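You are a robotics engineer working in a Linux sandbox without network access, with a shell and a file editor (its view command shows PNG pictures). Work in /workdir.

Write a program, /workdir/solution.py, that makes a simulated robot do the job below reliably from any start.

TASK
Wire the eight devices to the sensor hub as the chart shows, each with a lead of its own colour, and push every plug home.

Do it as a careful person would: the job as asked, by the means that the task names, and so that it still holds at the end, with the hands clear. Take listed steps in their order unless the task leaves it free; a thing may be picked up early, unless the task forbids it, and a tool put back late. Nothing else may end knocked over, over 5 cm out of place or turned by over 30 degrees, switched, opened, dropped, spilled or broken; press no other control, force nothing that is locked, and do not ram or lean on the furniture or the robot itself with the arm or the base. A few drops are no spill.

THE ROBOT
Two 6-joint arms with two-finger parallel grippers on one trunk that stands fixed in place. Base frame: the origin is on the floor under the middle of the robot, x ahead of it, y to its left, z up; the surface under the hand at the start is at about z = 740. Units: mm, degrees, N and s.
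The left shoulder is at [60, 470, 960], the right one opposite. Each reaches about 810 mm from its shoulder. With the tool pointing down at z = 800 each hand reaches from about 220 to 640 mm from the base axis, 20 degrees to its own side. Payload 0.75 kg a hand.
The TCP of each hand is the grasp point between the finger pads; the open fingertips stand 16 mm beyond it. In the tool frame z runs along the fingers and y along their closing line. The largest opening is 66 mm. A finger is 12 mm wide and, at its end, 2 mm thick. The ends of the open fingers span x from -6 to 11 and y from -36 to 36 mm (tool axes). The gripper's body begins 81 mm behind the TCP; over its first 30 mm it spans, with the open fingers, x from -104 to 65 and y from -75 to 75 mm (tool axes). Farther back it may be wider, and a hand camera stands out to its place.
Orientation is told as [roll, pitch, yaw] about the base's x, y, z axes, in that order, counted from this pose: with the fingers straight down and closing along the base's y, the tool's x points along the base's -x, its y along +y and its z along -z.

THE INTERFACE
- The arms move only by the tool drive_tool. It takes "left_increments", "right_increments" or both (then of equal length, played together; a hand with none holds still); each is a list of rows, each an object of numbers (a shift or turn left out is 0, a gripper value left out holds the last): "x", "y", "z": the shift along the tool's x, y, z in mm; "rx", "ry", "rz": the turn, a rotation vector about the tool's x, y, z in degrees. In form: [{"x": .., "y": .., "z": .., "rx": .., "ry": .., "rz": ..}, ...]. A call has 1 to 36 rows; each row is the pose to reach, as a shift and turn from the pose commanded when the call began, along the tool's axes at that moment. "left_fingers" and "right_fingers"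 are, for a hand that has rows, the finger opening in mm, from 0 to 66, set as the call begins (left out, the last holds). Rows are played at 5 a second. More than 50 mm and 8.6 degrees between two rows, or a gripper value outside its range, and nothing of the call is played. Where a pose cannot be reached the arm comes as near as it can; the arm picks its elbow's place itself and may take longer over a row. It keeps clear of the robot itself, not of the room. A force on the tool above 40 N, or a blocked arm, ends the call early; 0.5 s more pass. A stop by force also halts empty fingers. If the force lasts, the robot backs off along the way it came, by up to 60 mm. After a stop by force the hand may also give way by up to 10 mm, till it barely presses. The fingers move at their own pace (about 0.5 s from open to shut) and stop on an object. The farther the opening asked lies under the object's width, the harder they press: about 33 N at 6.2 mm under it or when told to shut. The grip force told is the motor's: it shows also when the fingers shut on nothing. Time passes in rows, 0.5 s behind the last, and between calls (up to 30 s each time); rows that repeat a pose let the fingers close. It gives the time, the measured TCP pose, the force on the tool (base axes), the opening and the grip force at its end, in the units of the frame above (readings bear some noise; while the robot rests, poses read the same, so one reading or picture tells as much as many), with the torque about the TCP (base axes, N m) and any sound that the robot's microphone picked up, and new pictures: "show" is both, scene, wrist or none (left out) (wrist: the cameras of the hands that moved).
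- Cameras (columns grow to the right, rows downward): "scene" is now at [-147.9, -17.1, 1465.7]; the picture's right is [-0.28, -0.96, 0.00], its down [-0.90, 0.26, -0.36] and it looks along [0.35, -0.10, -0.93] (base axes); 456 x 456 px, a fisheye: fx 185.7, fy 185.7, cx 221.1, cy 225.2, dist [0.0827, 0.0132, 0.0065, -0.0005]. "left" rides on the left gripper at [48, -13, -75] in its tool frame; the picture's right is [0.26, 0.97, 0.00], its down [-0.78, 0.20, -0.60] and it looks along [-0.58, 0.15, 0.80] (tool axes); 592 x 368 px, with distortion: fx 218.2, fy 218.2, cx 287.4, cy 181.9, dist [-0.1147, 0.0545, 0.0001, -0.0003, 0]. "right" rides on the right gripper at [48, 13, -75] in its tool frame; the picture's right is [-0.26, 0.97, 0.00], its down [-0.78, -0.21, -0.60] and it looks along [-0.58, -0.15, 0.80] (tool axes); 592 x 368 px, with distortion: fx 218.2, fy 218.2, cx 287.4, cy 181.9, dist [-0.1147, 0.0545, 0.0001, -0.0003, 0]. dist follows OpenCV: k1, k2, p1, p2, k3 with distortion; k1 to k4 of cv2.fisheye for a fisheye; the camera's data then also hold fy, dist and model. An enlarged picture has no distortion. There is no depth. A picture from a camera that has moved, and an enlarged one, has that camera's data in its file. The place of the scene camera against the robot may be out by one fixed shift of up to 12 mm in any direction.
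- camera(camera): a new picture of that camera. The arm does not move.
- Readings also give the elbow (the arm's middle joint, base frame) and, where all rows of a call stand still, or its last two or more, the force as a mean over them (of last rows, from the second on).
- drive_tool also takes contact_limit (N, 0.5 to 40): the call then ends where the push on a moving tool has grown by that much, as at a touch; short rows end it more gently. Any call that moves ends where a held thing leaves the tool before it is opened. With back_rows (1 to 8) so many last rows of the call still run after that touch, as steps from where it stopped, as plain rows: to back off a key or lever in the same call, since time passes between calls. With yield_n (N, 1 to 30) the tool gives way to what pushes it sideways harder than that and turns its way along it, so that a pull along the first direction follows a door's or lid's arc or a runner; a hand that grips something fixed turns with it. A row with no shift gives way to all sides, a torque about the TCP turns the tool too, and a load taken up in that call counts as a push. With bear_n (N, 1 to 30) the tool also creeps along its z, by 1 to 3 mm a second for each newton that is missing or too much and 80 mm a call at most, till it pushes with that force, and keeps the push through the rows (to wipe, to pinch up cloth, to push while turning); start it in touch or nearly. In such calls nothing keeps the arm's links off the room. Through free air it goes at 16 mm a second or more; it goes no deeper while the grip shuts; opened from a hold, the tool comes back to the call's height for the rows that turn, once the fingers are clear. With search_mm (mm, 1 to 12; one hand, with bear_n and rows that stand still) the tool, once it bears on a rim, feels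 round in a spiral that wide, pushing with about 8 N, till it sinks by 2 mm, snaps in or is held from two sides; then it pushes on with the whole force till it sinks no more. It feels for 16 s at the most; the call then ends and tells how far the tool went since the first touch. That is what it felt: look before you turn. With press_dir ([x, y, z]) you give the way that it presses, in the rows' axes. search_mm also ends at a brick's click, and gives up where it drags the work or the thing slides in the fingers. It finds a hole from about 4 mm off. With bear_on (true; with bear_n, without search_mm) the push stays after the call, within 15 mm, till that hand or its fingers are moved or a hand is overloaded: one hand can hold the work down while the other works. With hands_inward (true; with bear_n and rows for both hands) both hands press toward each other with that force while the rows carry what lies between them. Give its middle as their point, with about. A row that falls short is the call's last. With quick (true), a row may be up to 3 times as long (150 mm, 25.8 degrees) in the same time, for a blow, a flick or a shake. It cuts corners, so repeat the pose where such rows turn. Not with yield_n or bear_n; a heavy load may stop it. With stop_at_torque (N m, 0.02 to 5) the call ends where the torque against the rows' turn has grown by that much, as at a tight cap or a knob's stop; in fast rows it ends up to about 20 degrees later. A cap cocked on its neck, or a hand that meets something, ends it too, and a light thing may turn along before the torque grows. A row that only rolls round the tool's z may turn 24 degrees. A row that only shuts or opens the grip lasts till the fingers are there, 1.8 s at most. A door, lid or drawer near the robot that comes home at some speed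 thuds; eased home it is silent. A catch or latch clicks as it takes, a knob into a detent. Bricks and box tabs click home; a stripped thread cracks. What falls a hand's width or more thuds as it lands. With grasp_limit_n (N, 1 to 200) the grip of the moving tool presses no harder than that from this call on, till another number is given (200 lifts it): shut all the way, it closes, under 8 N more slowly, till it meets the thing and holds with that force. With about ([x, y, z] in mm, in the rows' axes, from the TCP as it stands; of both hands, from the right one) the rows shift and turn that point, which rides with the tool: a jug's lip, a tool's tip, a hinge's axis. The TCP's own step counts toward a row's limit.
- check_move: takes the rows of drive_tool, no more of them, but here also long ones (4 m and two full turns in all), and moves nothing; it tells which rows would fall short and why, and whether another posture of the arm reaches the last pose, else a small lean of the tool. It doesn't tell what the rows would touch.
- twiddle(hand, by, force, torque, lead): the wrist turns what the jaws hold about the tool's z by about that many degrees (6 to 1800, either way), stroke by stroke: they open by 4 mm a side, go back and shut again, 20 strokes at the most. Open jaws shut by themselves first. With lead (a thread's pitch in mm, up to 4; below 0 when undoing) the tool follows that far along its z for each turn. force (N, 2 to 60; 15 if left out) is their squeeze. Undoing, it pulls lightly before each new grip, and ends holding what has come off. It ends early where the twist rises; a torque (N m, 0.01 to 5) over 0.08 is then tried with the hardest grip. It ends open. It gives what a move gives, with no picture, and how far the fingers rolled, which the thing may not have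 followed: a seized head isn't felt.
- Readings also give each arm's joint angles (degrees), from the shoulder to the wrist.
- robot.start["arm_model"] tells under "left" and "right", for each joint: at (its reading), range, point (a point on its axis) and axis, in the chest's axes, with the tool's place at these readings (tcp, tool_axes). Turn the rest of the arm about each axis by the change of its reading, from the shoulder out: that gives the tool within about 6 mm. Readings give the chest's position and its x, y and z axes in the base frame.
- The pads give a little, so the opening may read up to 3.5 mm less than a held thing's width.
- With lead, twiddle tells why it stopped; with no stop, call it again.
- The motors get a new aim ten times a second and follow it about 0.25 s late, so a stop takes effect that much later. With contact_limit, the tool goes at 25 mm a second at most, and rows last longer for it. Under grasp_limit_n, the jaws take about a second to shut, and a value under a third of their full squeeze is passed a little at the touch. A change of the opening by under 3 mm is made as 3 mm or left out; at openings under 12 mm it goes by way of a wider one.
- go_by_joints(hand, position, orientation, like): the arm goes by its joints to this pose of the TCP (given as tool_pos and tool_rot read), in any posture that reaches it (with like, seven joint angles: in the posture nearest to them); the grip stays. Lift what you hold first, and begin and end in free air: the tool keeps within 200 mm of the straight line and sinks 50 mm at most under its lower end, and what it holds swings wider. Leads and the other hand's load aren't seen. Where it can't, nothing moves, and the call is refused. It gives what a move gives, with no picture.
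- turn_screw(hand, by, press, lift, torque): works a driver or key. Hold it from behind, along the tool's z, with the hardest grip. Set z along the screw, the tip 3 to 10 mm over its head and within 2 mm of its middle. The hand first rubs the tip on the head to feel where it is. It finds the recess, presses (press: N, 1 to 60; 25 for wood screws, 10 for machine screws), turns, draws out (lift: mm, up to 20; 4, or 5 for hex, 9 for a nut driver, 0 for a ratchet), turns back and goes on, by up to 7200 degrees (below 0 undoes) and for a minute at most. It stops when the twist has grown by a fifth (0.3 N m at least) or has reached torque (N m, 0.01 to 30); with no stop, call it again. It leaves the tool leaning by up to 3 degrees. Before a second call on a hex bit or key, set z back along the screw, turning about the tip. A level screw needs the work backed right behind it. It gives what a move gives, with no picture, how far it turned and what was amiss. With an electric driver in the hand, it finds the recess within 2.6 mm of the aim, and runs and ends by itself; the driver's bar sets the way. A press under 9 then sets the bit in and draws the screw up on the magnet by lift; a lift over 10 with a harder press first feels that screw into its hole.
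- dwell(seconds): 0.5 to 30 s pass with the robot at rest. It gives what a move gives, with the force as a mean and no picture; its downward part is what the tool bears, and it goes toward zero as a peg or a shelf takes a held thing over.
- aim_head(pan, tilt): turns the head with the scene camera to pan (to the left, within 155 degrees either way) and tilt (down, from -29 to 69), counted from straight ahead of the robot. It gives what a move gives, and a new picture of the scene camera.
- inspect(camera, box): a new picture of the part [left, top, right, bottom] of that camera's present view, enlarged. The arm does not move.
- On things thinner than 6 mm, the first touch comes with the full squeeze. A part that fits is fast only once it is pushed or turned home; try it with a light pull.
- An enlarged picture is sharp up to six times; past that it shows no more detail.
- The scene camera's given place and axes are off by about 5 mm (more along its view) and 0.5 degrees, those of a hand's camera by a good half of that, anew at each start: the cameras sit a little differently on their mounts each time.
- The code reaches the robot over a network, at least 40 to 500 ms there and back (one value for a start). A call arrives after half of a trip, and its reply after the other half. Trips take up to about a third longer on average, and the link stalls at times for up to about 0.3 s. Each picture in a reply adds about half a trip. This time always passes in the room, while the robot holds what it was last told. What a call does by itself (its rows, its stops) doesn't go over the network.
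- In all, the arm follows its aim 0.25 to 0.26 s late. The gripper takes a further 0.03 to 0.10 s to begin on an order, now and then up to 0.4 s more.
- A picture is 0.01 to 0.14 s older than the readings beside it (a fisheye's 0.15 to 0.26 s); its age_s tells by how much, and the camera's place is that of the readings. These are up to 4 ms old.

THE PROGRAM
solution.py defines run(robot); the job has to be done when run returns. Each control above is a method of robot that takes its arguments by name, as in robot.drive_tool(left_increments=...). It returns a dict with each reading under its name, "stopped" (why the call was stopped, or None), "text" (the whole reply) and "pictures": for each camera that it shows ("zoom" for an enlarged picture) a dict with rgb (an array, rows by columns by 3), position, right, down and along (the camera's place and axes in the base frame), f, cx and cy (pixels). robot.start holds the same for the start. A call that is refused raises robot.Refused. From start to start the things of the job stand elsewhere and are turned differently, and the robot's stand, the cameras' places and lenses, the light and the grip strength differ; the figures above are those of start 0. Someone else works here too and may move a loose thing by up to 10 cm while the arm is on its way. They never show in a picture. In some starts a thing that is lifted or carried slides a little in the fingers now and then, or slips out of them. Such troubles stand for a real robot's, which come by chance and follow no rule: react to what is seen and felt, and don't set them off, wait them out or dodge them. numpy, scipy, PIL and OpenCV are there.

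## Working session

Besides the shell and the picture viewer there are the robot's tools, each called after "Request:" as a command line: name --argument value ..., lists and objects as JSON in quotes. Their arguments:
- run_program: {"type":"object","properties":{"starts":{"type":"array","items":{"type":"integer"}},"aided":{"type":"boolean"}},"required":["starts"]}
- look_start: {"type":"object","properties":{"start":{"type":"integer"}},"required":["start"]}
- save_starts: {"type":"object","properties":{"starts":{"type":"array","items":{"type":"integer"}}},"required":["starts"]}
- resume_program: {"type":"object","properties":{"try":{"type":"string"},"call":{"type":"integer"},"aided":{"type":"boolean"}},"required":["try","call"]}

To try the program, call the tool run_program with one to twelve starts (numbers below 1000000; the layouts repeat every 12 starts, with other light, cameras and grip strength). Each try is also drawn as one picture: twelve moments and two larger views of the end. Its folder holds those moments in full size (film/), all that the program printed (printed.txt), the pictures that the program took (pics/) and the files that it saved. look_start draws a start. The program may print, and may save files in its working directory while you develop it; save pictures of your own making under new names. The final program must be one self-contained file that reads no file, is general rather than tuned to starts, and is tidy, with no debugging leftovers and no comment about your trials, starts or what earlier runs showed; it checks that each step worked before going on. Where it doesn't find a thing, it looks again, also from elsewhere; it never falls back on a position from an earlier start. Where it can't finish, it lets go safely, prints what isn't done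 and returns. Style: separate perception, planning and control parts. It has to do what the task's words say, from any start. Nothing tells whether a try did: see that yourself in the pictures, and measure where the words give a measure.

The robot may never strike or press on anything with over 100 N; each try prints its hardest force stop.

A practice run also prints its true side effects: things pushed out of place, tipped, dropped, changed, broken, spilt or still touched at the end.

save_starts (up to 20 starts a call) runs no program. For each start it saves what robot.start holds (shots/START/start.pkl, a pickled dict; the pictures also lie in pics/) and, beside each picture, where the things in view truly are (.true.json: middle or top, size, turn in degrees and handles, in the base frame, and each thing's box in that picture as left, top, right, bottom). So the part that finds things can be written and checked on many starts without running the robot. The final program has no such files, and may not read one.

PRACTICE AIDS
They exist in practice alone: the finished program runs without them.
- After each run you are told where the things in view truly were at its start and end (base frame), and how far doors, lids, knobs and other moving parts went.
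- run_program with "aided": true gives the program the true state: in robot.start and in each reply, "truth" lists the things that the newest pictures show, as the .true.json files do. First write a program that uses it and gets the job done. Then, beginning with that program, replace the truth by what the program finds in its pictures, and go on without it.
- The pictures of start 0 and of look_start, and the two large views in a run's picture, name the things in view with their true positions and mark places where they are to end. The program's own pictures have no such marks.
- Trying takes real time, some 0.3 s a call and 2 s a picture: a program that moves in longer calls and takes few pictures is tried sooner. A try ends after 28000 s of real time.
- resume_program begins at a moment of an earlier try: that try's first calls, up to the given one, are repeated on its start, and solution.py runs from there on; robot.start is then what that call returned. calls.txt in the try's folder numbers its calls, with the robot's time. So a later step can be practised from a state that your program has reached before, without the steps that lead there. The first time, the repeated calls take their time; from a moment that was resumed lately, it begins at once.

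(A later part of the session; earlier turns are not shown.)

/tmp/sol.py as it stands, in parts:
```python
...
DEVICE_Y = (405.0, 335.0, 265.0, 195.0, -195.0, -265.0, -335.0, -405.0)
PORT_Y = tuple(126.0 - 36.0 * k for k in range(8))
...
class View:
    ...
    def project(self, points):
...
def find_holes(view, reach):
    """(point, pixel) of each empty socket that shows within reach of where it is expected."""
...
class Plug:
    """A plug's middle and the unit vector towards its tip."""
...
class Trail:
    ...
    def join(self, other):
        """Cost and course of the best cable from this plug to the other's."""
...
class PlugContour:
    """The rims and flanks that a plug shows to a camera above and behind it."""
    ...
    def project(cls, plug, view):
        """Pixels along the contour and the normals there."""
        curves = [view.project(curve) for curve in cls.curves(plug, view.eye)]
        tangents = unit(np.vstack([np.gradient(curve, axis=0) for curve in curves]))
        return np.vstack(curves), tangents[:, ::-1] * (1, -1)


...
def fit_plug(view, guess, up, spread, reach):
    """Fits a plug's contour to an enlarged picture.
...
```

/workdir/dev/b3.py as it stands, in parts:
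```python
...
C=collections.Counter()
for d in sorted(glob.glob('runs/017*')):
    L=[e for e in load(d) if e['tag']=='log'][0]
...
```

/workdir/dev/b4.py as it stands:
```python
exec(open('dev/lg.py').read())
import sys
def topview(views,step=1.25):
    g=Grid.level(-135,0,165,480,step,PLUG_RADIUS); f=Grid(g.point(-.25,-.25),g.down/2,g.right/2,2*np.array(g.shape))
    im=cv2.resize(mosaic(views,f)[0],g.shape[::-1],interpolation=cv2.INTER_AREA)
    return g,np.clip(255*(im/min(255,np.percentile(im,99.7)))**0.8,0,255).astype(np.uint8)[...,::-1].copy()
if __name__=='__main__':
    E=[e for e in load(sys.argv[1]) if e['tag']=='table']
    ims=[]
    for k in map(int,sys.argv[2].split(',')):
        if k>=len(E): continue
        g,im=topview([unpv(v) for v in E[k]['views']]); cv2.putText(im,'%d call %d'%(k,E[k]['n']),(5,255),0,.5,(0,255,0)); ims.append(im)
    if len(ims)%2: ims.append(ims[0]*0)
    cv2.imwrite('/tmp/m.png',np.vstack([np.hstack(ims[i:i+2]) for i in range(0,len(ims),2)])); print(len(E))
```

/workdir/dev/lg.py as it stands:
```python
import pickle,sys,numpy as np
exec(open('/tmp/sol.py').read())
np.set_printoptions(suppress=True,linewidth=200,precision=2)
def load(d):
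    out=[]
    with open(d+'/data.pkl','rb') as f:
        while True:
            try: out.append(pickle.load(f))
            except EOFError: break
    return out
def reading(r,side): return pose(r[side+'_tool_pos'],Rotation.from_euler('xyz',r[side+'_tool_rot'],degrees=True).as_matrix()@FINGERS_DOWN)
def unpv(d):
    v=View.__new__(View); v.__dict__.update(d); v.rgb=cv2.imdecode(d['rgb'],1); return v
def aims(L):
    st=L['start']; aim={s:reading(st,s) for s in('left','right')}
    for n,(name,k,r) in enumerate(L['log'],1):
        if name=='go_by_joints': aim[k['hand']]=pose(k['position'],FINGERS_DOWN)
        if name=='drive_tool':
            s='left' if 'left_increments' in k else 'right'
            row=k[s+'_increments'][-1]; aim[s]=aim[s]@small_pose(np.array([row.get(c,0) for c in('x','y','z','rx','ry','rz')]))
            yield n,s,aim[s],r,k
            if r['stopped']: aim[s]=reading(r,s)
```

View /tmp/m1.png

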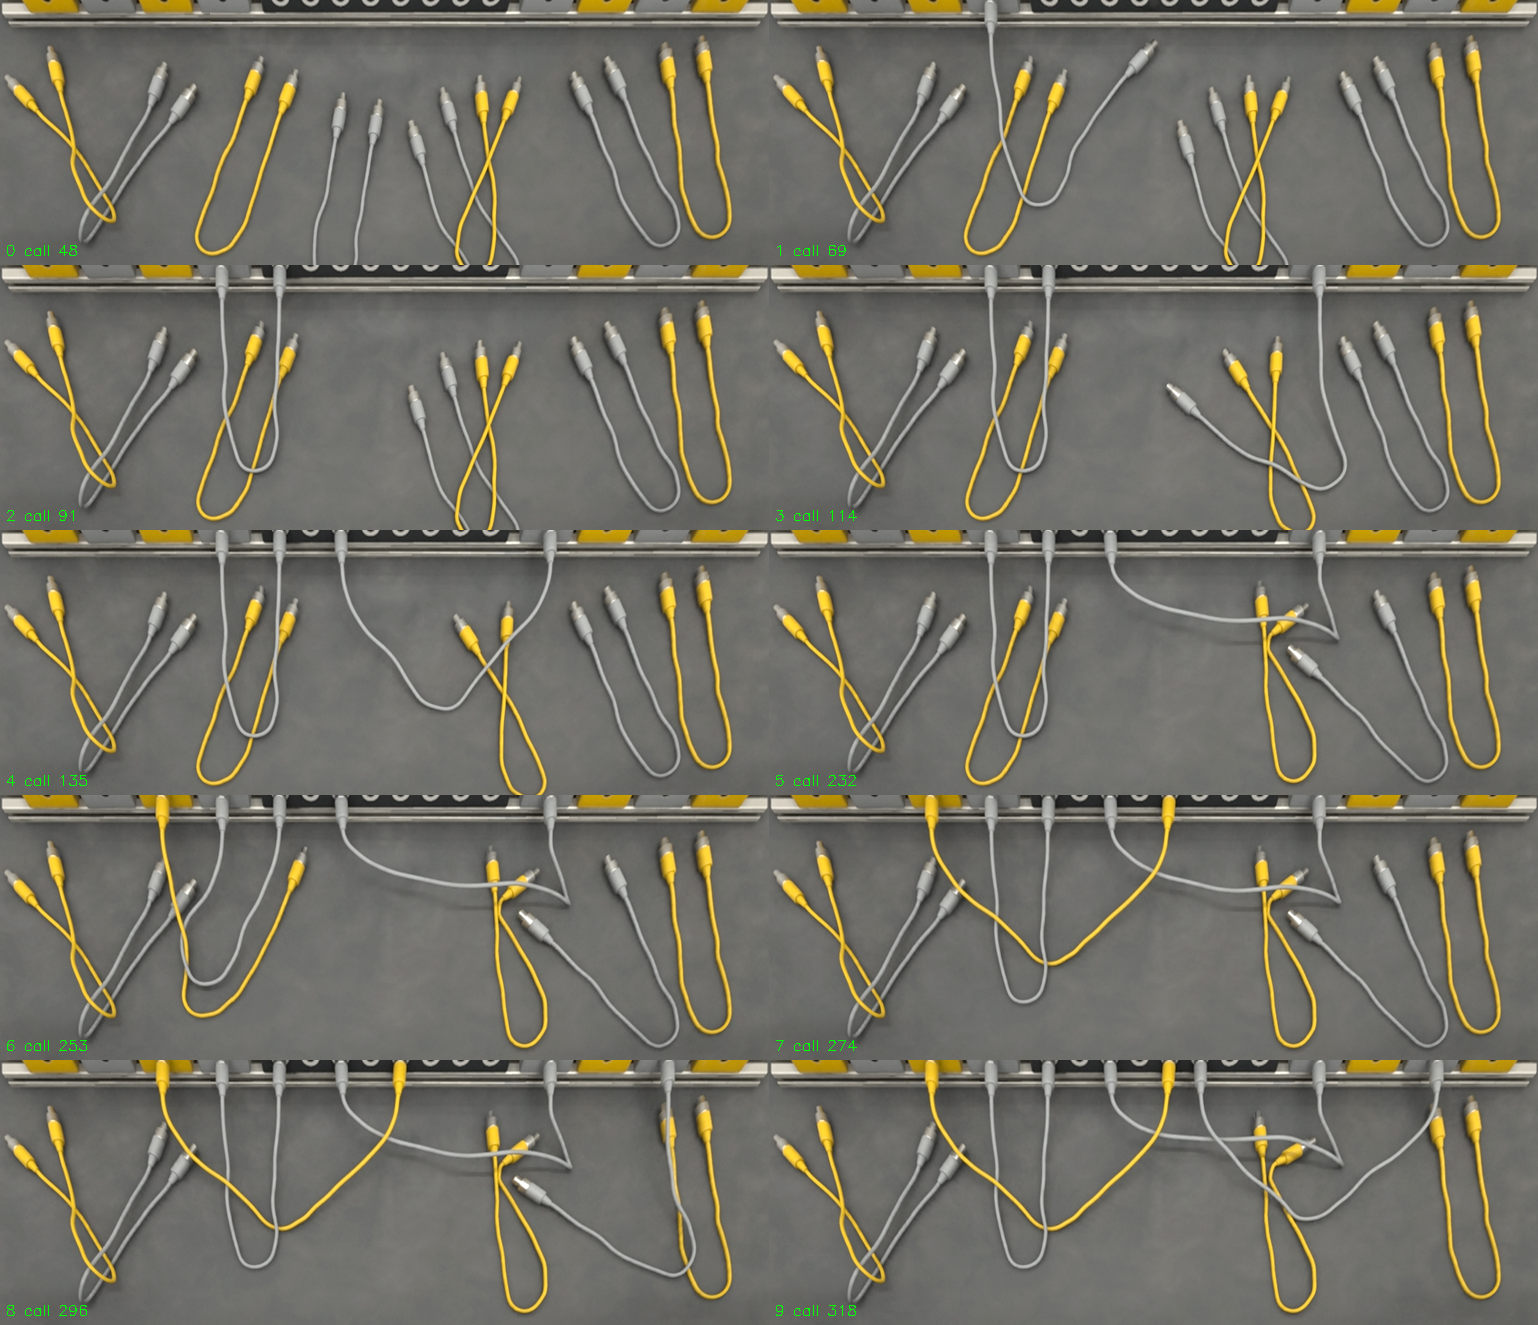

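View /tmp/m.png

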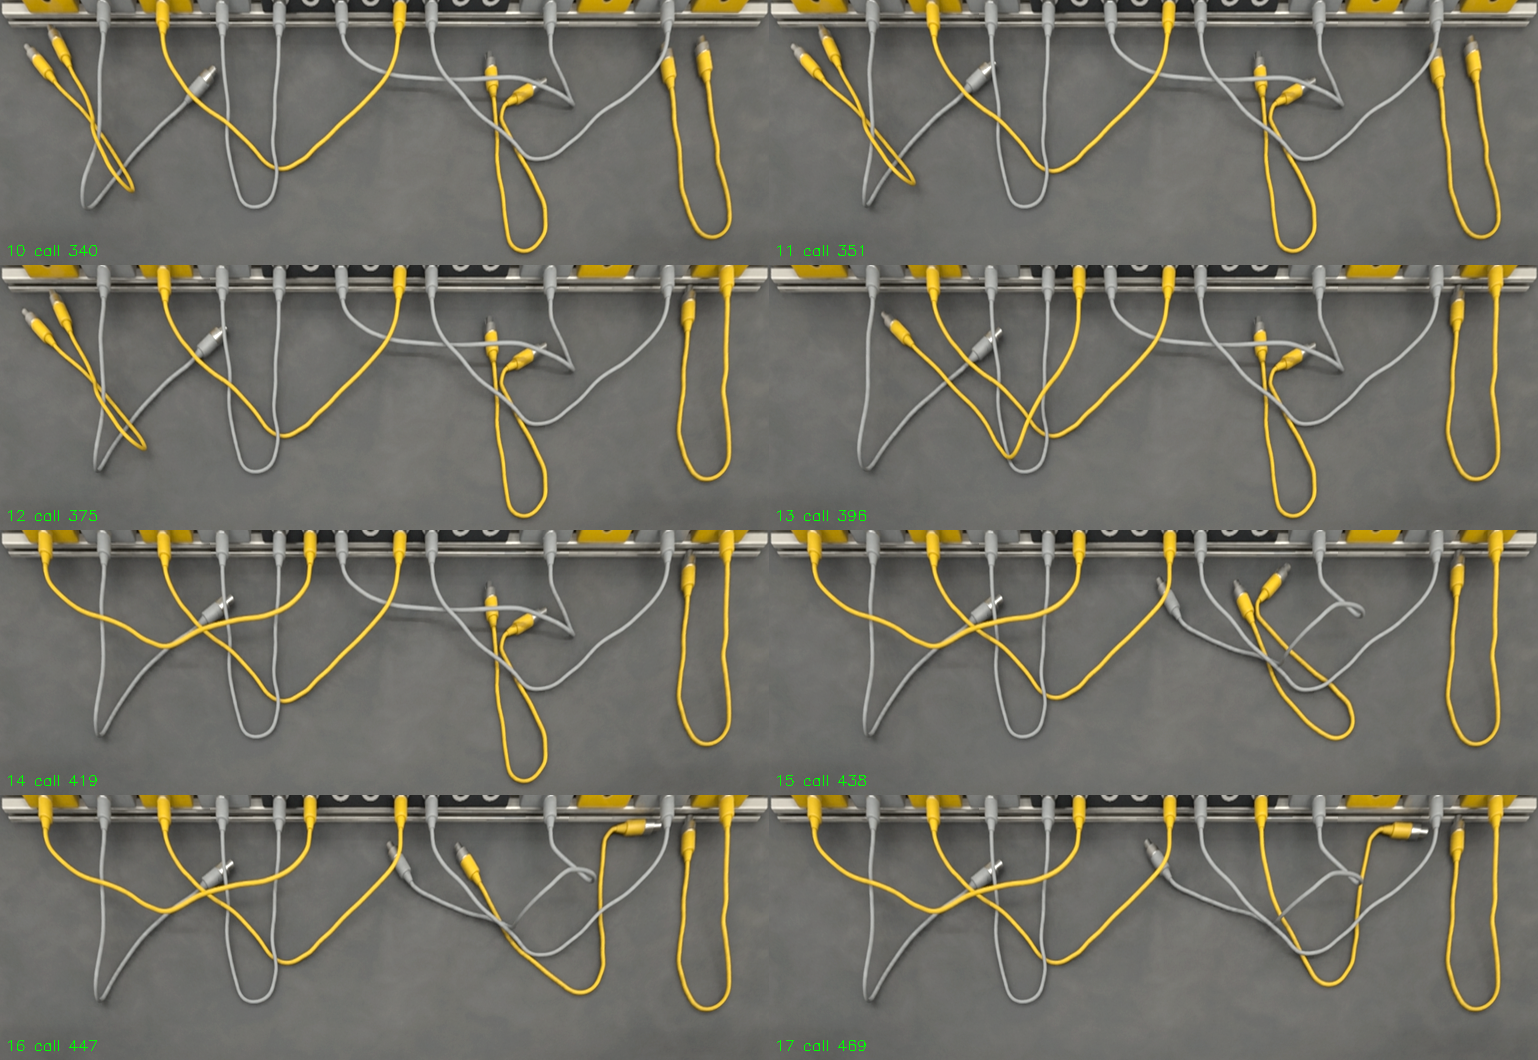

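```bash
cd /workdir; python dev/b4.py runs/017_start22 0,1,2,4,5,6,7,8,9,10,11,12; cp /tmp/m.png /tmp/m1.png;  python dev/b4.py runs/017_start25 0,2,3,4,5,6,8,10,11,12,13,14,16,17
```

```text
24
25
```

View /tmp/m1.png

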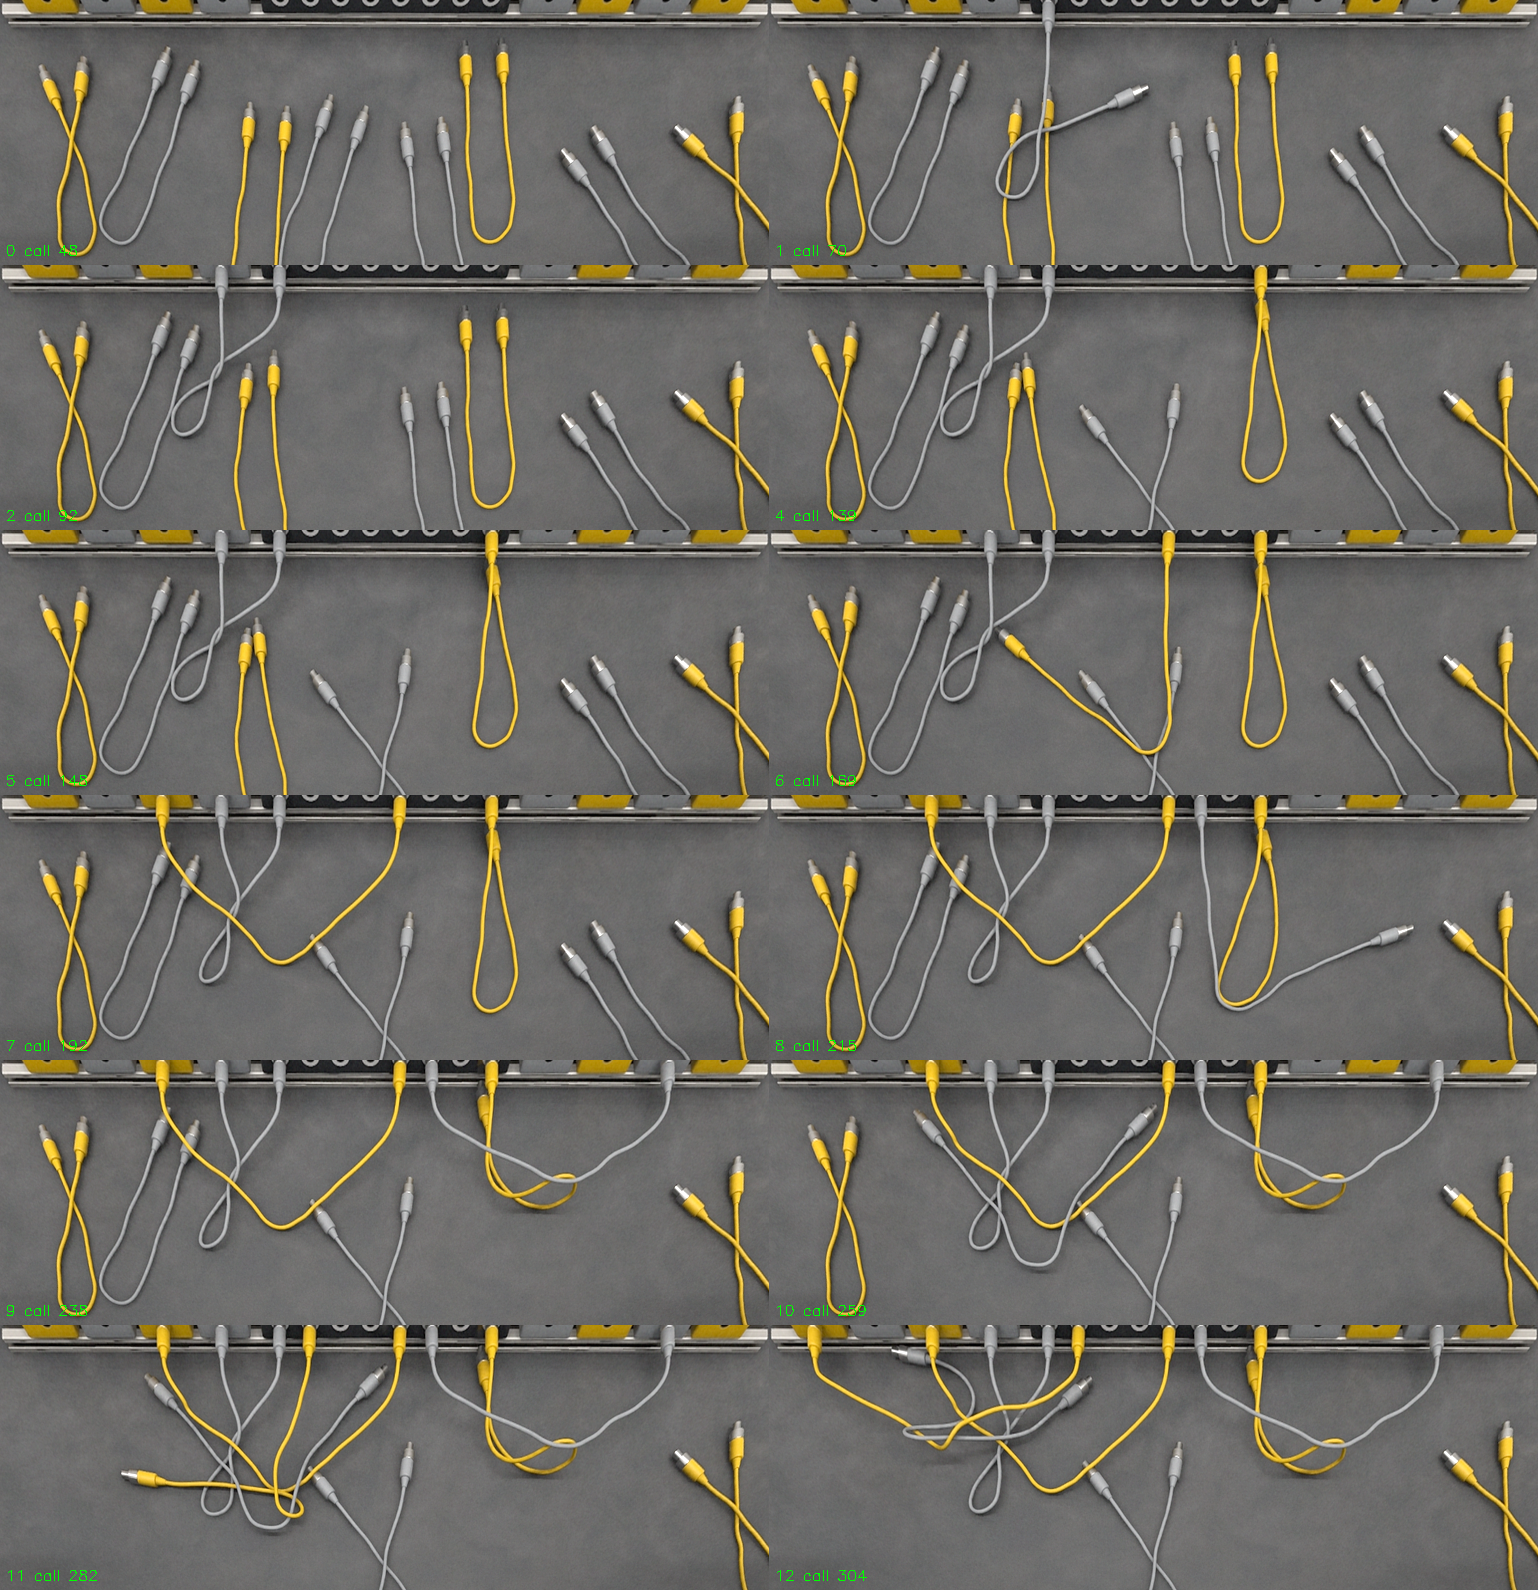

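View /tmp/m.png

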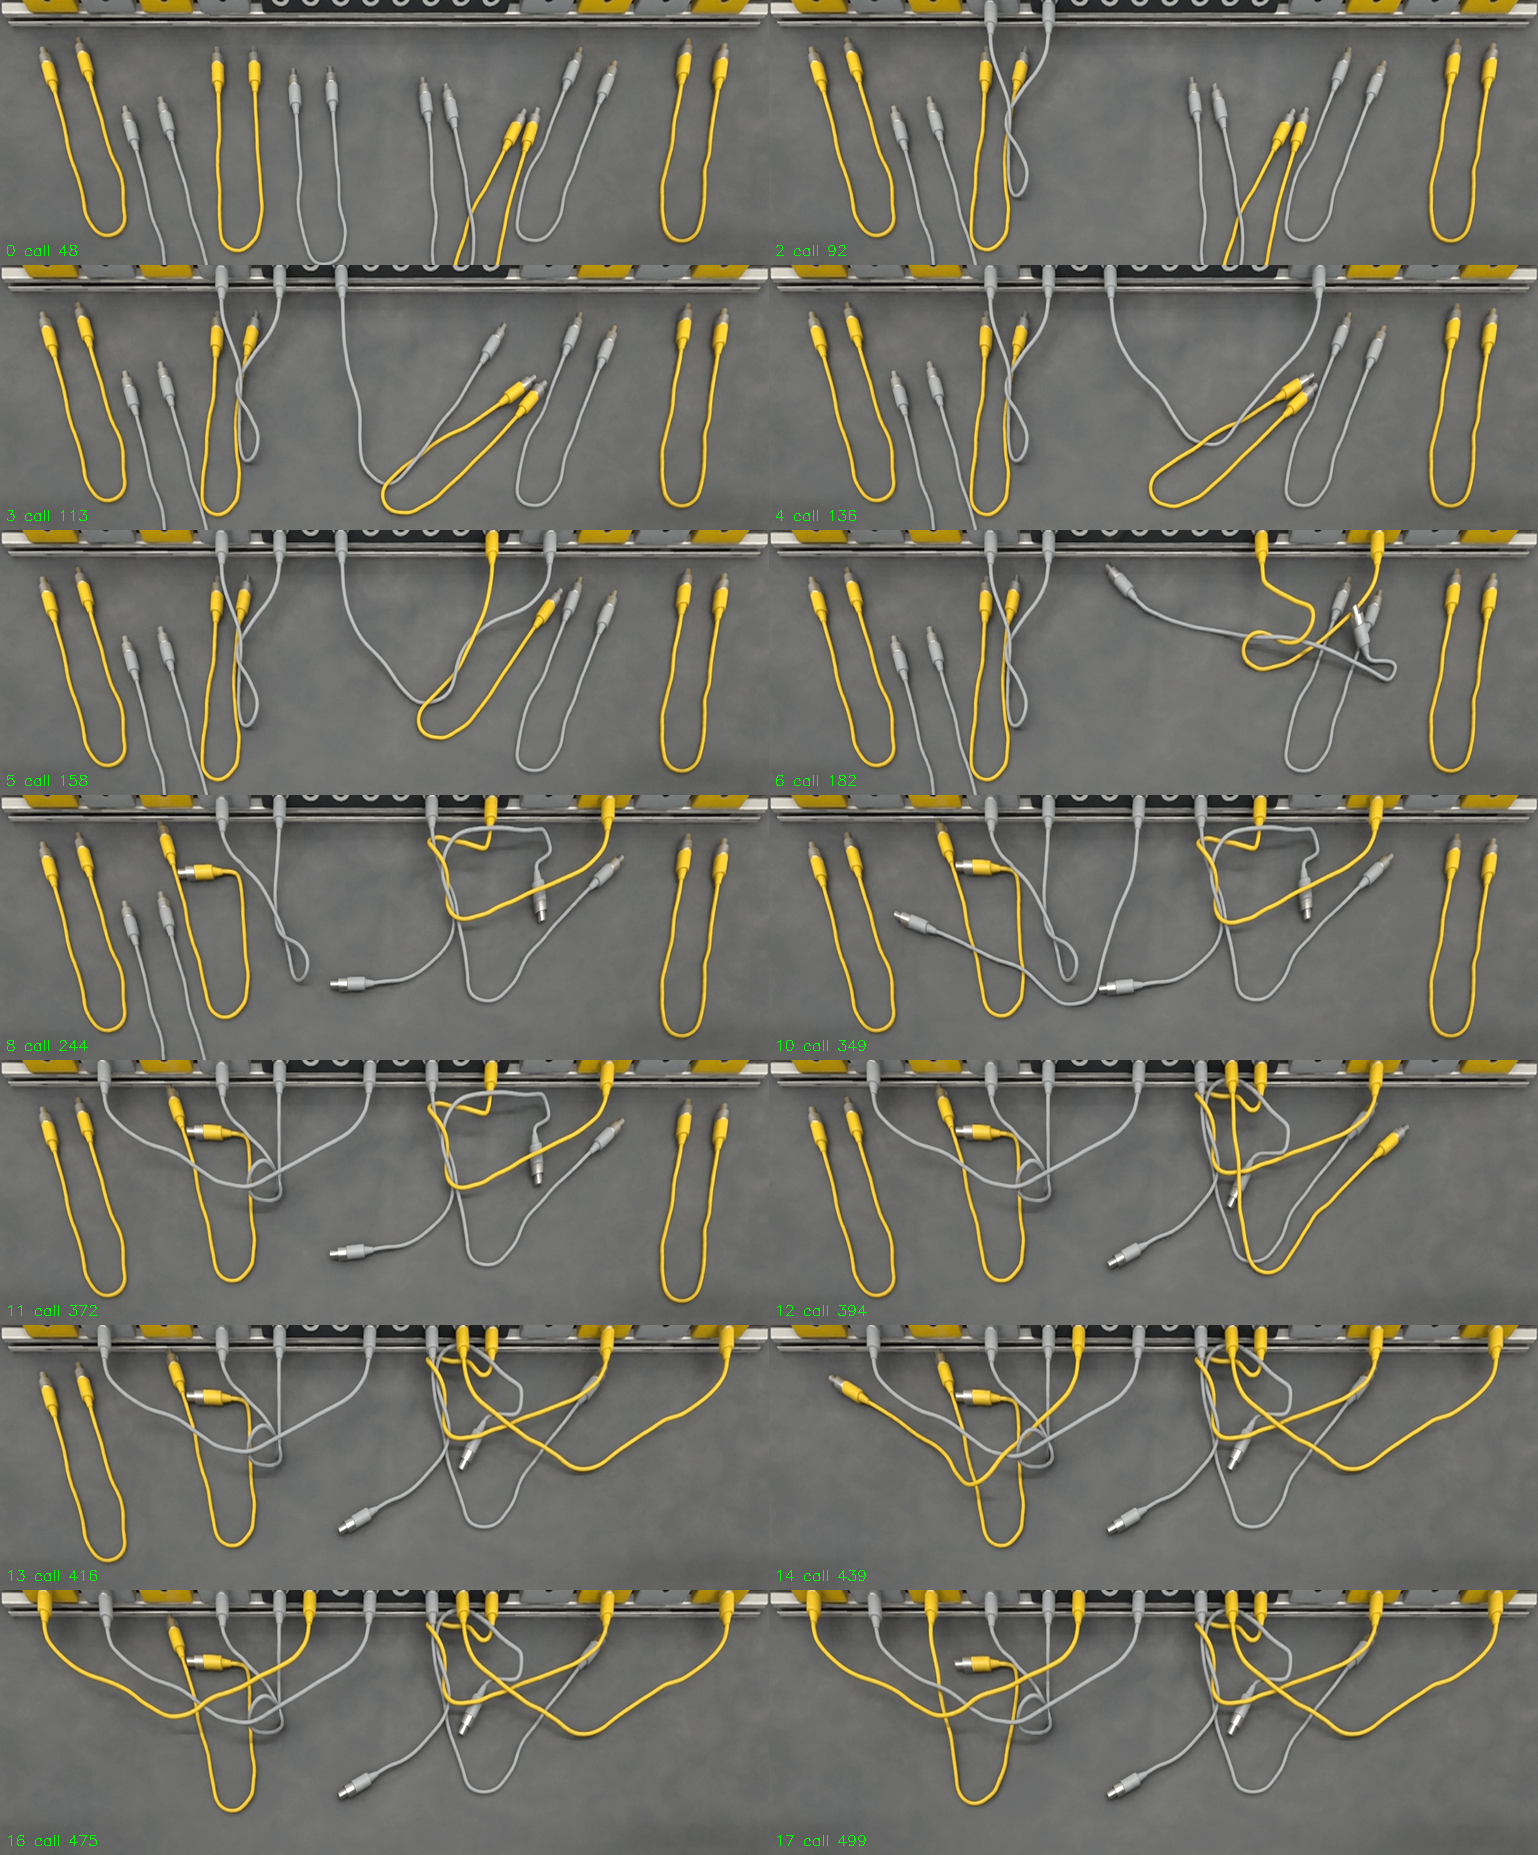

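```bash
cd /workdir; cat > dev/b5.py <<'E'
exec(open('dev/lg.py').read())
import glob
ims=[]
for d in sorted(glob.glob('runs/017*')):
    if d.endswith('18'): continue
    E=load(d); L=E[-1]['log']; seen=set()
    for e in E:
        if e['tag']=='fit' and e['reach']==7 and (e['result'][2]<0.62 or e['result'][0][2]>9.5):
            key=tuple((e['guess'][0]//8).tolist())
            if key in seen: continue
            seen.add(key)
            tr=L[e['n']-1][2]['truth']; c=e['guess'][0]
            allp=[t for r in L[e['n']-4:e['n']] for t in r[2].get('truth',[]) if 'plug' in t['name']]
            v=unpv(e['view']); im=v.rgb[...,::-1].copy()
            px,_=PlugContour.project(Plug(*e['result'][:2]),v)
            for p in px: cv2.circle(im,(int(p[0]),int(p[1])),1,(0,0,255),-1)
            im=cv2.resize(im,None,fx=300/max(im.shape),fy=300/max(im.shape),interpolation=cv2.INTER_AREA); o=np.zeros((300,300,3),np.uint8); o[:im.shape[0],:im.shape[1]]=im
            cv2.putText(o,'%s %d s%.2f z%.0f'%(d[-2:],e['n'],e['result'][2],e['result'][0][2]),(3,15),0,.5,(0,255,0)); ims.append(o)
            print(d[-2:],e['n'],c,[(t['name'][0],np.round(t.get('middle',t.get('top')))) for t in tr if 'plug' in t['name']][:4])
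print(tr[-1])
while len(ims)%5: ims.append(ims[0]*0)
cv2.imwrite('/tmp/m.png',np.vstack([np.hstack(ims[i:i+5]) for i in range(0,len(ims),5)]))
E
python dev/b5.py | cut -c1-260; awk '$1>=394 && $1<=410' runs/017_start24/out.txt | cut -c1-160
```

```text
394 697s     move [-103.36  197.91   25.89] miss [-0.11  0.88 -0.62] F [-7.   7.1  4.5] trim [-0.1  -0.38 -0.63] j4 40
395 698s     move [-99.87 199.3   18.82] miss [ 0.42  3.06 -3.74] F [-8.4  7.4  8.1] trim [-0.1  -0.38 -0.63] j4 39
397 702s     move [-134.73  185.44   89.37] miss [-1.27  2.21 -2.68] F [ 6.7 -8.7 -5. ] trim [-0.1  -0.38 -0.63] j4 48
397 702s   width 13.3
397 702s SEAT -18.0
398 706s     move [-53.6  -10.08  53.31] miss [-1.32 -1.87  1.39] F [-7. 11.  5.] trim [ 0.04 -0.44 -0.68] j4 10
399 706s   fit [-0.49  1.05 -1.34] [-0.06 -1.05 -2.62] z 39.3 score 0.71
399 706s   hole [1.35 0.97] tip [-15.13   2.64  -3.93]
400 708s     move [-46.79 -10.32  55.4 ] miss [ 1.61  0.21 -0.21] F [-4.1 10.7  6.3] trim [-0.05 -0.32 -0.86] j4 11
401 709s     move [-42.79 -10.32  55.4 ] miss [0.98 0.06 0.47] F [-6.9  9.9  5. ] trim [-0.1  -0.29 -0.96] j4 11
402 712s     press 9 tip [ -1.12 -18.41  38.53] goal [  5.   -16.65  42.97] F [-17.1  10.2   7.6]
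404 715s     move [-52.79 -10.32  55.4 ] miss [-0.59  0.27  3.34] F [-4.6  5.6  2.2] trim [-0.08 -0.65 -0.69] j4 11
405 715s   fit [-2.3  -0.11 -0.9 ] [-0.01 -0.22 -0.61] z 38.9 score 0.67
405 715s   hole [1.87 1.32] tip [-16.7    1.2   -3.69]
406 717s     move [-44.65  -9.83  56.63] miss [-0.53 -0.26 -1.13] F [-7.1  9.5  5.3] trim [-0.04 -0.57 -0.71] j4 11
407 718s     move [-40.65  -9.83  56.63] miss [ 3.33  1.9  -0.91] F [-9.2 10.8  5.3] trim [-0.27 -0.4  -0.9 ] j4 11
408 719s     move [-38.15  -9.83  56.63] miss [5.95 3.89 0.16] F [-8.4 11.2  7.8] trim [-0.69 -0.3  -1.08] j4 11
409 722s     press 9 tip [ -7.84 -24.44  38.69] goal [  5.   -16.13  43.32] F [-21.8  12.7   7.9]AttributeError: 'NoneType' object has no attribute 'rint'

The above exception was the direct cause of the following exception:

Traceback (most recent call last):
  File "/workdir/dev/b5.py", line 19, in <module>
    print(d[-2:],e['n'],c,[(t['name'][0],np.round(t.get('middle',t.get('top')))) for t in tr if 'plug' in t['name']][:4])
                                         ~~~~~~~~^^^^^^^^^^^^^^^^^^^^^^^^^^^^^^
TypeError: loop of ufunc does not support argument 0 of type NoneType which has no callable rint method
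```

View /tmp/m.png

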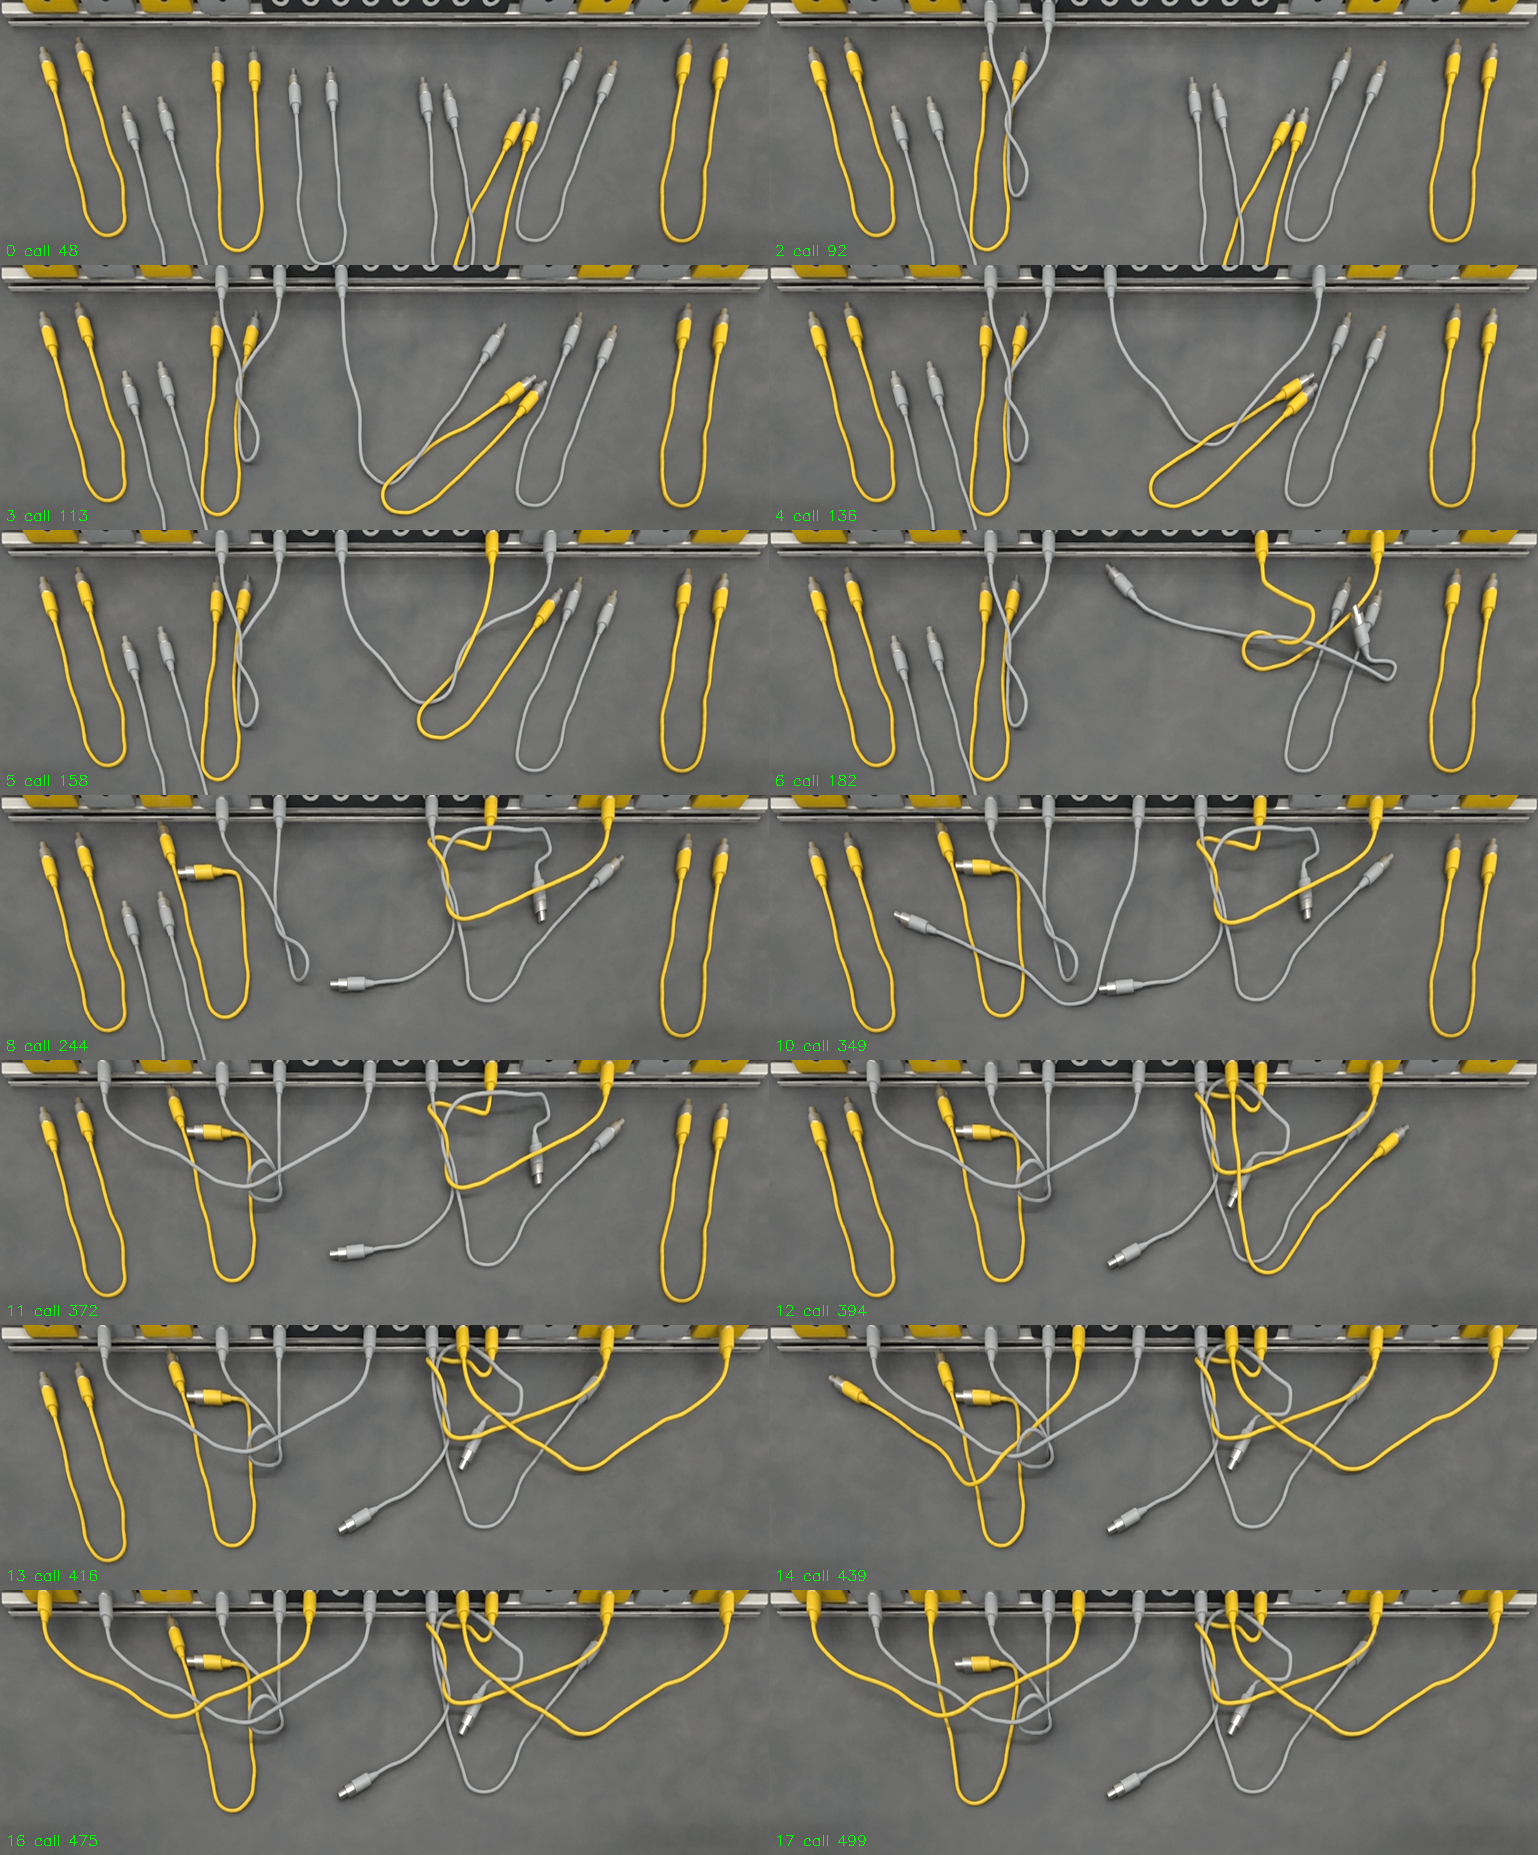

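```bash
cd /workdir; sed -i "s/print(d\[-2:\],e\['n'\],c,.*/print(d[-2:],e['n'],c)/" dev/b5.py; python dev/b5.py | cut -c1-260
```

```text
22 141 [ -33.   -137.5     7.45]
22 543 [-52.5   98.     7.45]
22 637 [-45.    38.     7.45]
23 440 [ -33.   -152.5     7.45]
24 464 [-43.5  426.5    7.45]
24 512 [-78.   207.5    7.45]
{'name': 'grey plug', 'centre': [505.0, -277.0, 747.0], 'size': [15.0, 15.0, 55.0], 'yaw': -73.0, 'tilt': 91, 'foot_top_z': [739.0, 756.0]}
```

View /tmp/m.png

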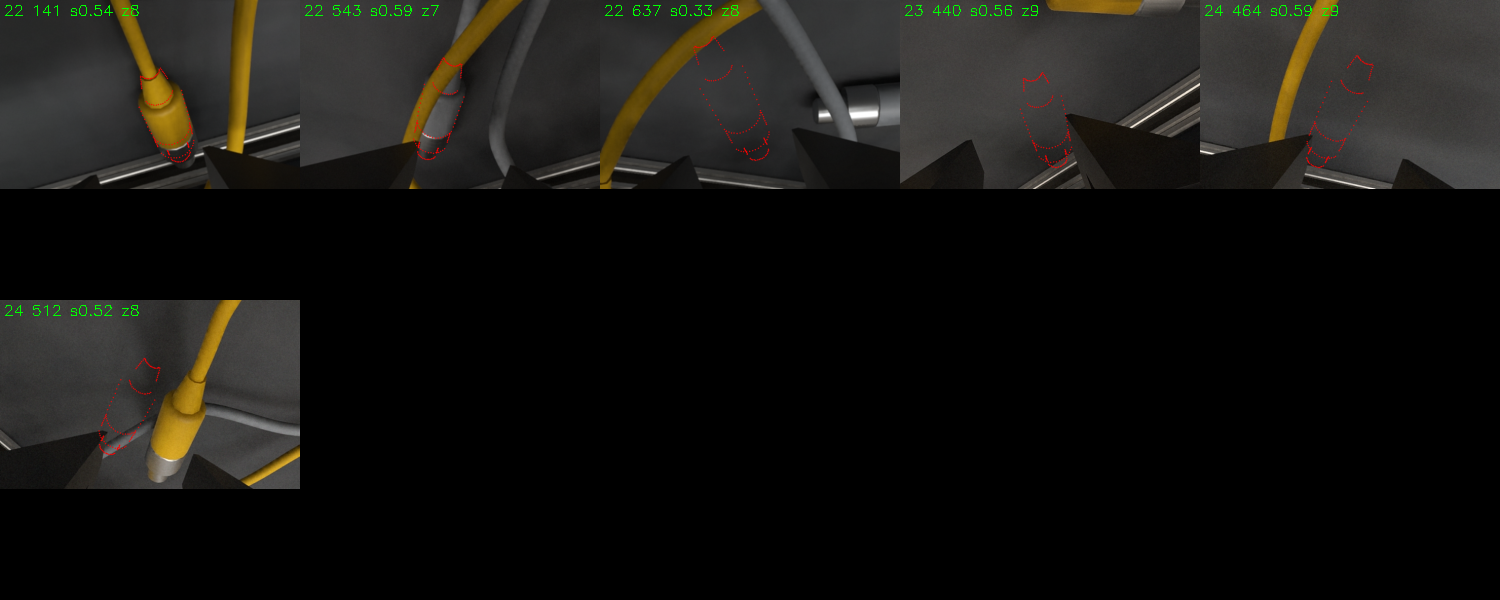

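```bash
cd /workdir; awk '$1>=499 && $1<=503' runs/017_start25/out.txt | cut -c1-160; cat > dev/b6.py <<'E'
exec(open('dev/lg.py').read())
E=load('runs/017_start25'); e=[e for e in E if e['tag']=='fit' and e['n']==501][0]
cv2.imwrite('/tmp/m1.png',cv2.resize(unpv(e['view']).rgb[...,::-1],None,fx=.6,fy=.6))
import glob
for d in sorted(glob.glob('runs/017*')):
    L=load(d)[-1]['log']; S={}
    for nm,k,r in L:
        if nm=='inspect' and k['camera']=='scene':
            for t in r.get('truth',[]):
                if 'plug' in t['name'] and 749.5<t['centre'][2] and t['centre'][0]<505+0*t['tilt'] or ('plug' in t['name'] and 749.5<t['centre'][2]<778): S[(round(t['centre'][0]/15),round(t['centre'][1]/15))]=(t['centre'][2]-740,t['tilt'])
    print(d[-2:],list(S.values()))
E
python dev/b6.py | cut -c1-300
```

```text
499 736s leads 3:[265] (-60,221,7 h90 s0.81) c7 | 7:[-54] (-63,-280,7 h-48 s0.00) c39
499 736s PICK left yellow (-60,221,7 h90 s0.81) lean 32 roll -8 -35 cost 12.9
500 744s     move [-68.74 180.44  69.37] miss [ 0.04 -1.57  0.21] F [ 13.6 -14.9  -4. ] trim [-0.02 -0.34 -0.48] j4 93
501 744s   fit [-3.03  0.7   0.16] [-2.32 -0.05  0.25] z 7.6 score 0.69
501 744s TROUBLE a plug is not where it was seen
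18 [(12.0, 88)]
19 []
20 []
21 [(11.0, 79)]
22 []
23 []
24 [(27.0, 127), (10.0, 101), (25.0, 90)]
25 [(22.0, 116), (11.0, 76), (15.0, 67)]
```

```bash
cd /workdir; cat > dev/b7.py <<'E'
exec(open('dev/lg.py').read())
import glob,time
for d in ['runs/017_start22','runs/017_start23','runs/017_start24','runs/017_start25']:
    E=load(d); L=E[-1]['log']; e=[e for e in E if e['tag']=='table'][-1]
    V=[unpv(v) for v in e['views']]
    tr={tuple(t['centre']):t for nm,k,r in L[e['n']-3:e['n']] for t in r['truth'] if 'plug' in t['name'] and t['centre'][2]>772}
    print(d[-2:],' '.join('%d,%d,%d/%d/%d'%(*c,t['yaw'],t['tilt']) for c,t in sorted(tr.items(),key=lambda a:-a[0][1])))
    seated=[p[3] for l in e['leads'] for p in l['plugs']]
    out=[];t0=time.time()
    for y in sorted(DEVICE_Y+PORT_Y)[::-1]:
        v=V[0] if y>170 else V[1] if y<-170 else V[2]
        g=Plug.seated(y); r=fit_plug(v,g,Z,(3,1,.5,2,1),4)
        out.append('%d%s:%.1f/%.2f'%(y,'*'*(y in seated),r.centre[0]-g.centre[0],r.score))
    print('  ',' '.join(out),'%.1fs'%(time.time()-t0))
    print('   holes',sorted({p[1] for v in V for p,_ in find_holes(v,2)}), [v.rgb.shape for v in V])
cv2.imwrite('/tmp/m.png',np.hstack([v.rgb[:330,:,::-1] for v in (V[0],V[2],V[1])]))
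E
python dev/b7.py
```

```text
22 528,374,782/91/89 527,234,783/-88/88 528,165,782/-90/89 526,96,780/-89/94 528,59,781/91/93 528,24,783/-90/89 528,-47,782/-93/90 528,-156,782/-90/90 528,-225,783/-91/88 528,-364,782/-91/89
   405*:1.2/0.83 335:-3.8/0.59 265*:0.7/0.82 195*:1.2/0.79 126*:-3.2/0.68 90*:-1.2/0.78 54*:3.5/0.75 18:4.4/0.77 -18*:-0.1/0.71 -54*:0.3/0.79 -90*:-0.9/0.76 -126*:0.1/0.73 -195*:1.0/0.75 -265:3.9/0.71 -335*:0.5/0.78 -405*:0.9/0.81 2.5s
   holes [np.float64(-265.0), np.float64(18.0), np.float64(335.0)] [(456, 456, 3), (456, 456, 3), (456, 456, 3)]
23 528,375,782/-89/90 528,305,782/85/91 528,234,781/-88/93 528,165,781/-90/92 528,97,781/-92/93 528,60,782/90/90 528,-48,783/-89/88 528,-156,783/-89/88 528,-225,783/-90/88
   405*:2.2/0.78 335*:-0.3/0.75 265*:-2.9/0.85 195*:-2.4/0.76 126*:-1.2/0.73 90*:2.8/0.78 54*:3.2/0.72 18:4.4/0.67 -18*:3.4/0.76 -54*:-0.6/0.79 -90:-3.2/0.65 -126*:3.7/0.74 -195*:0.4/0.71 -265:1.3/0.78 -335*:0.7/0.70 -405*:4.0/0.85 2.6s
   holes [np.float64(-265.0), np.float64(-90.0), np.float64(18.0), np.float64(54.0)] [(456, 456, 3), (456, 456, 3), (456, 456, 3)]
24 528,375,782/-90/89 522,234,779/-87/96 528,165,781/-90/92 528,96,782/-90/90 528,24,783/-90/88 528,-13,781/-84/92 528,-156,782/-90/89 528,-225,782/-90/91 528,-295,782/-90/90
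   405*:-1.6/0.83 335*:3.1/0.60 265:4.2/0.78 195*:0.2/0.76 126*:-0.3/0.78 90:3.9/0.72 54*:3.8/0.76 18*:-1.2/0.78 -18:3.7/0.69 -54:3.8/0.69 -90*:-0.2/0.78 -126*:3.2/0.76 -195*:0.8/0.75 -265*:3.1/0.76 -335*:0.8/0.70 -405*:3.0/0.73 2.5s
   holes [np.float64(-54.0), np.float64(-18.0), np.float64(90.0), np.float64(335.0)] [(456, 456, 3), (456, 456, 3), (456, 456, 3)]
25 528,375,783/-89/87 526,304,781/-88/93 528,235,783/-91/88 527,165,781/-90/92 528,96,782/-91/90 528,61,783/-91/88 528,-11,782/-93/90 528,-294,781/-93/91
   405*:2.4/0.86 335*:-3.6/0.82 265*:1.7/0.81 195*:-2.7/0.76 126*:-0.1/0.75 90*:3.7/0.81 54*:3.8/0.71 18*:-0.5/0.78 -18:4.3/0.73 -54*:-0.3/0.78 -90*:3.2/0.78 -126*:-1.0/0.75 -195*:3.3/0.59 -265*:-2.0/0.78 -335:3.6/0.57 -405*:1.0/0.79 2.5s
   holes [np.float64(-335.0), np.float64(-195.0), np.float64(-18.0), np.float64(54.0)] [(456, 456, 3), (456, 456, 3), (456, 456, 3)]
```

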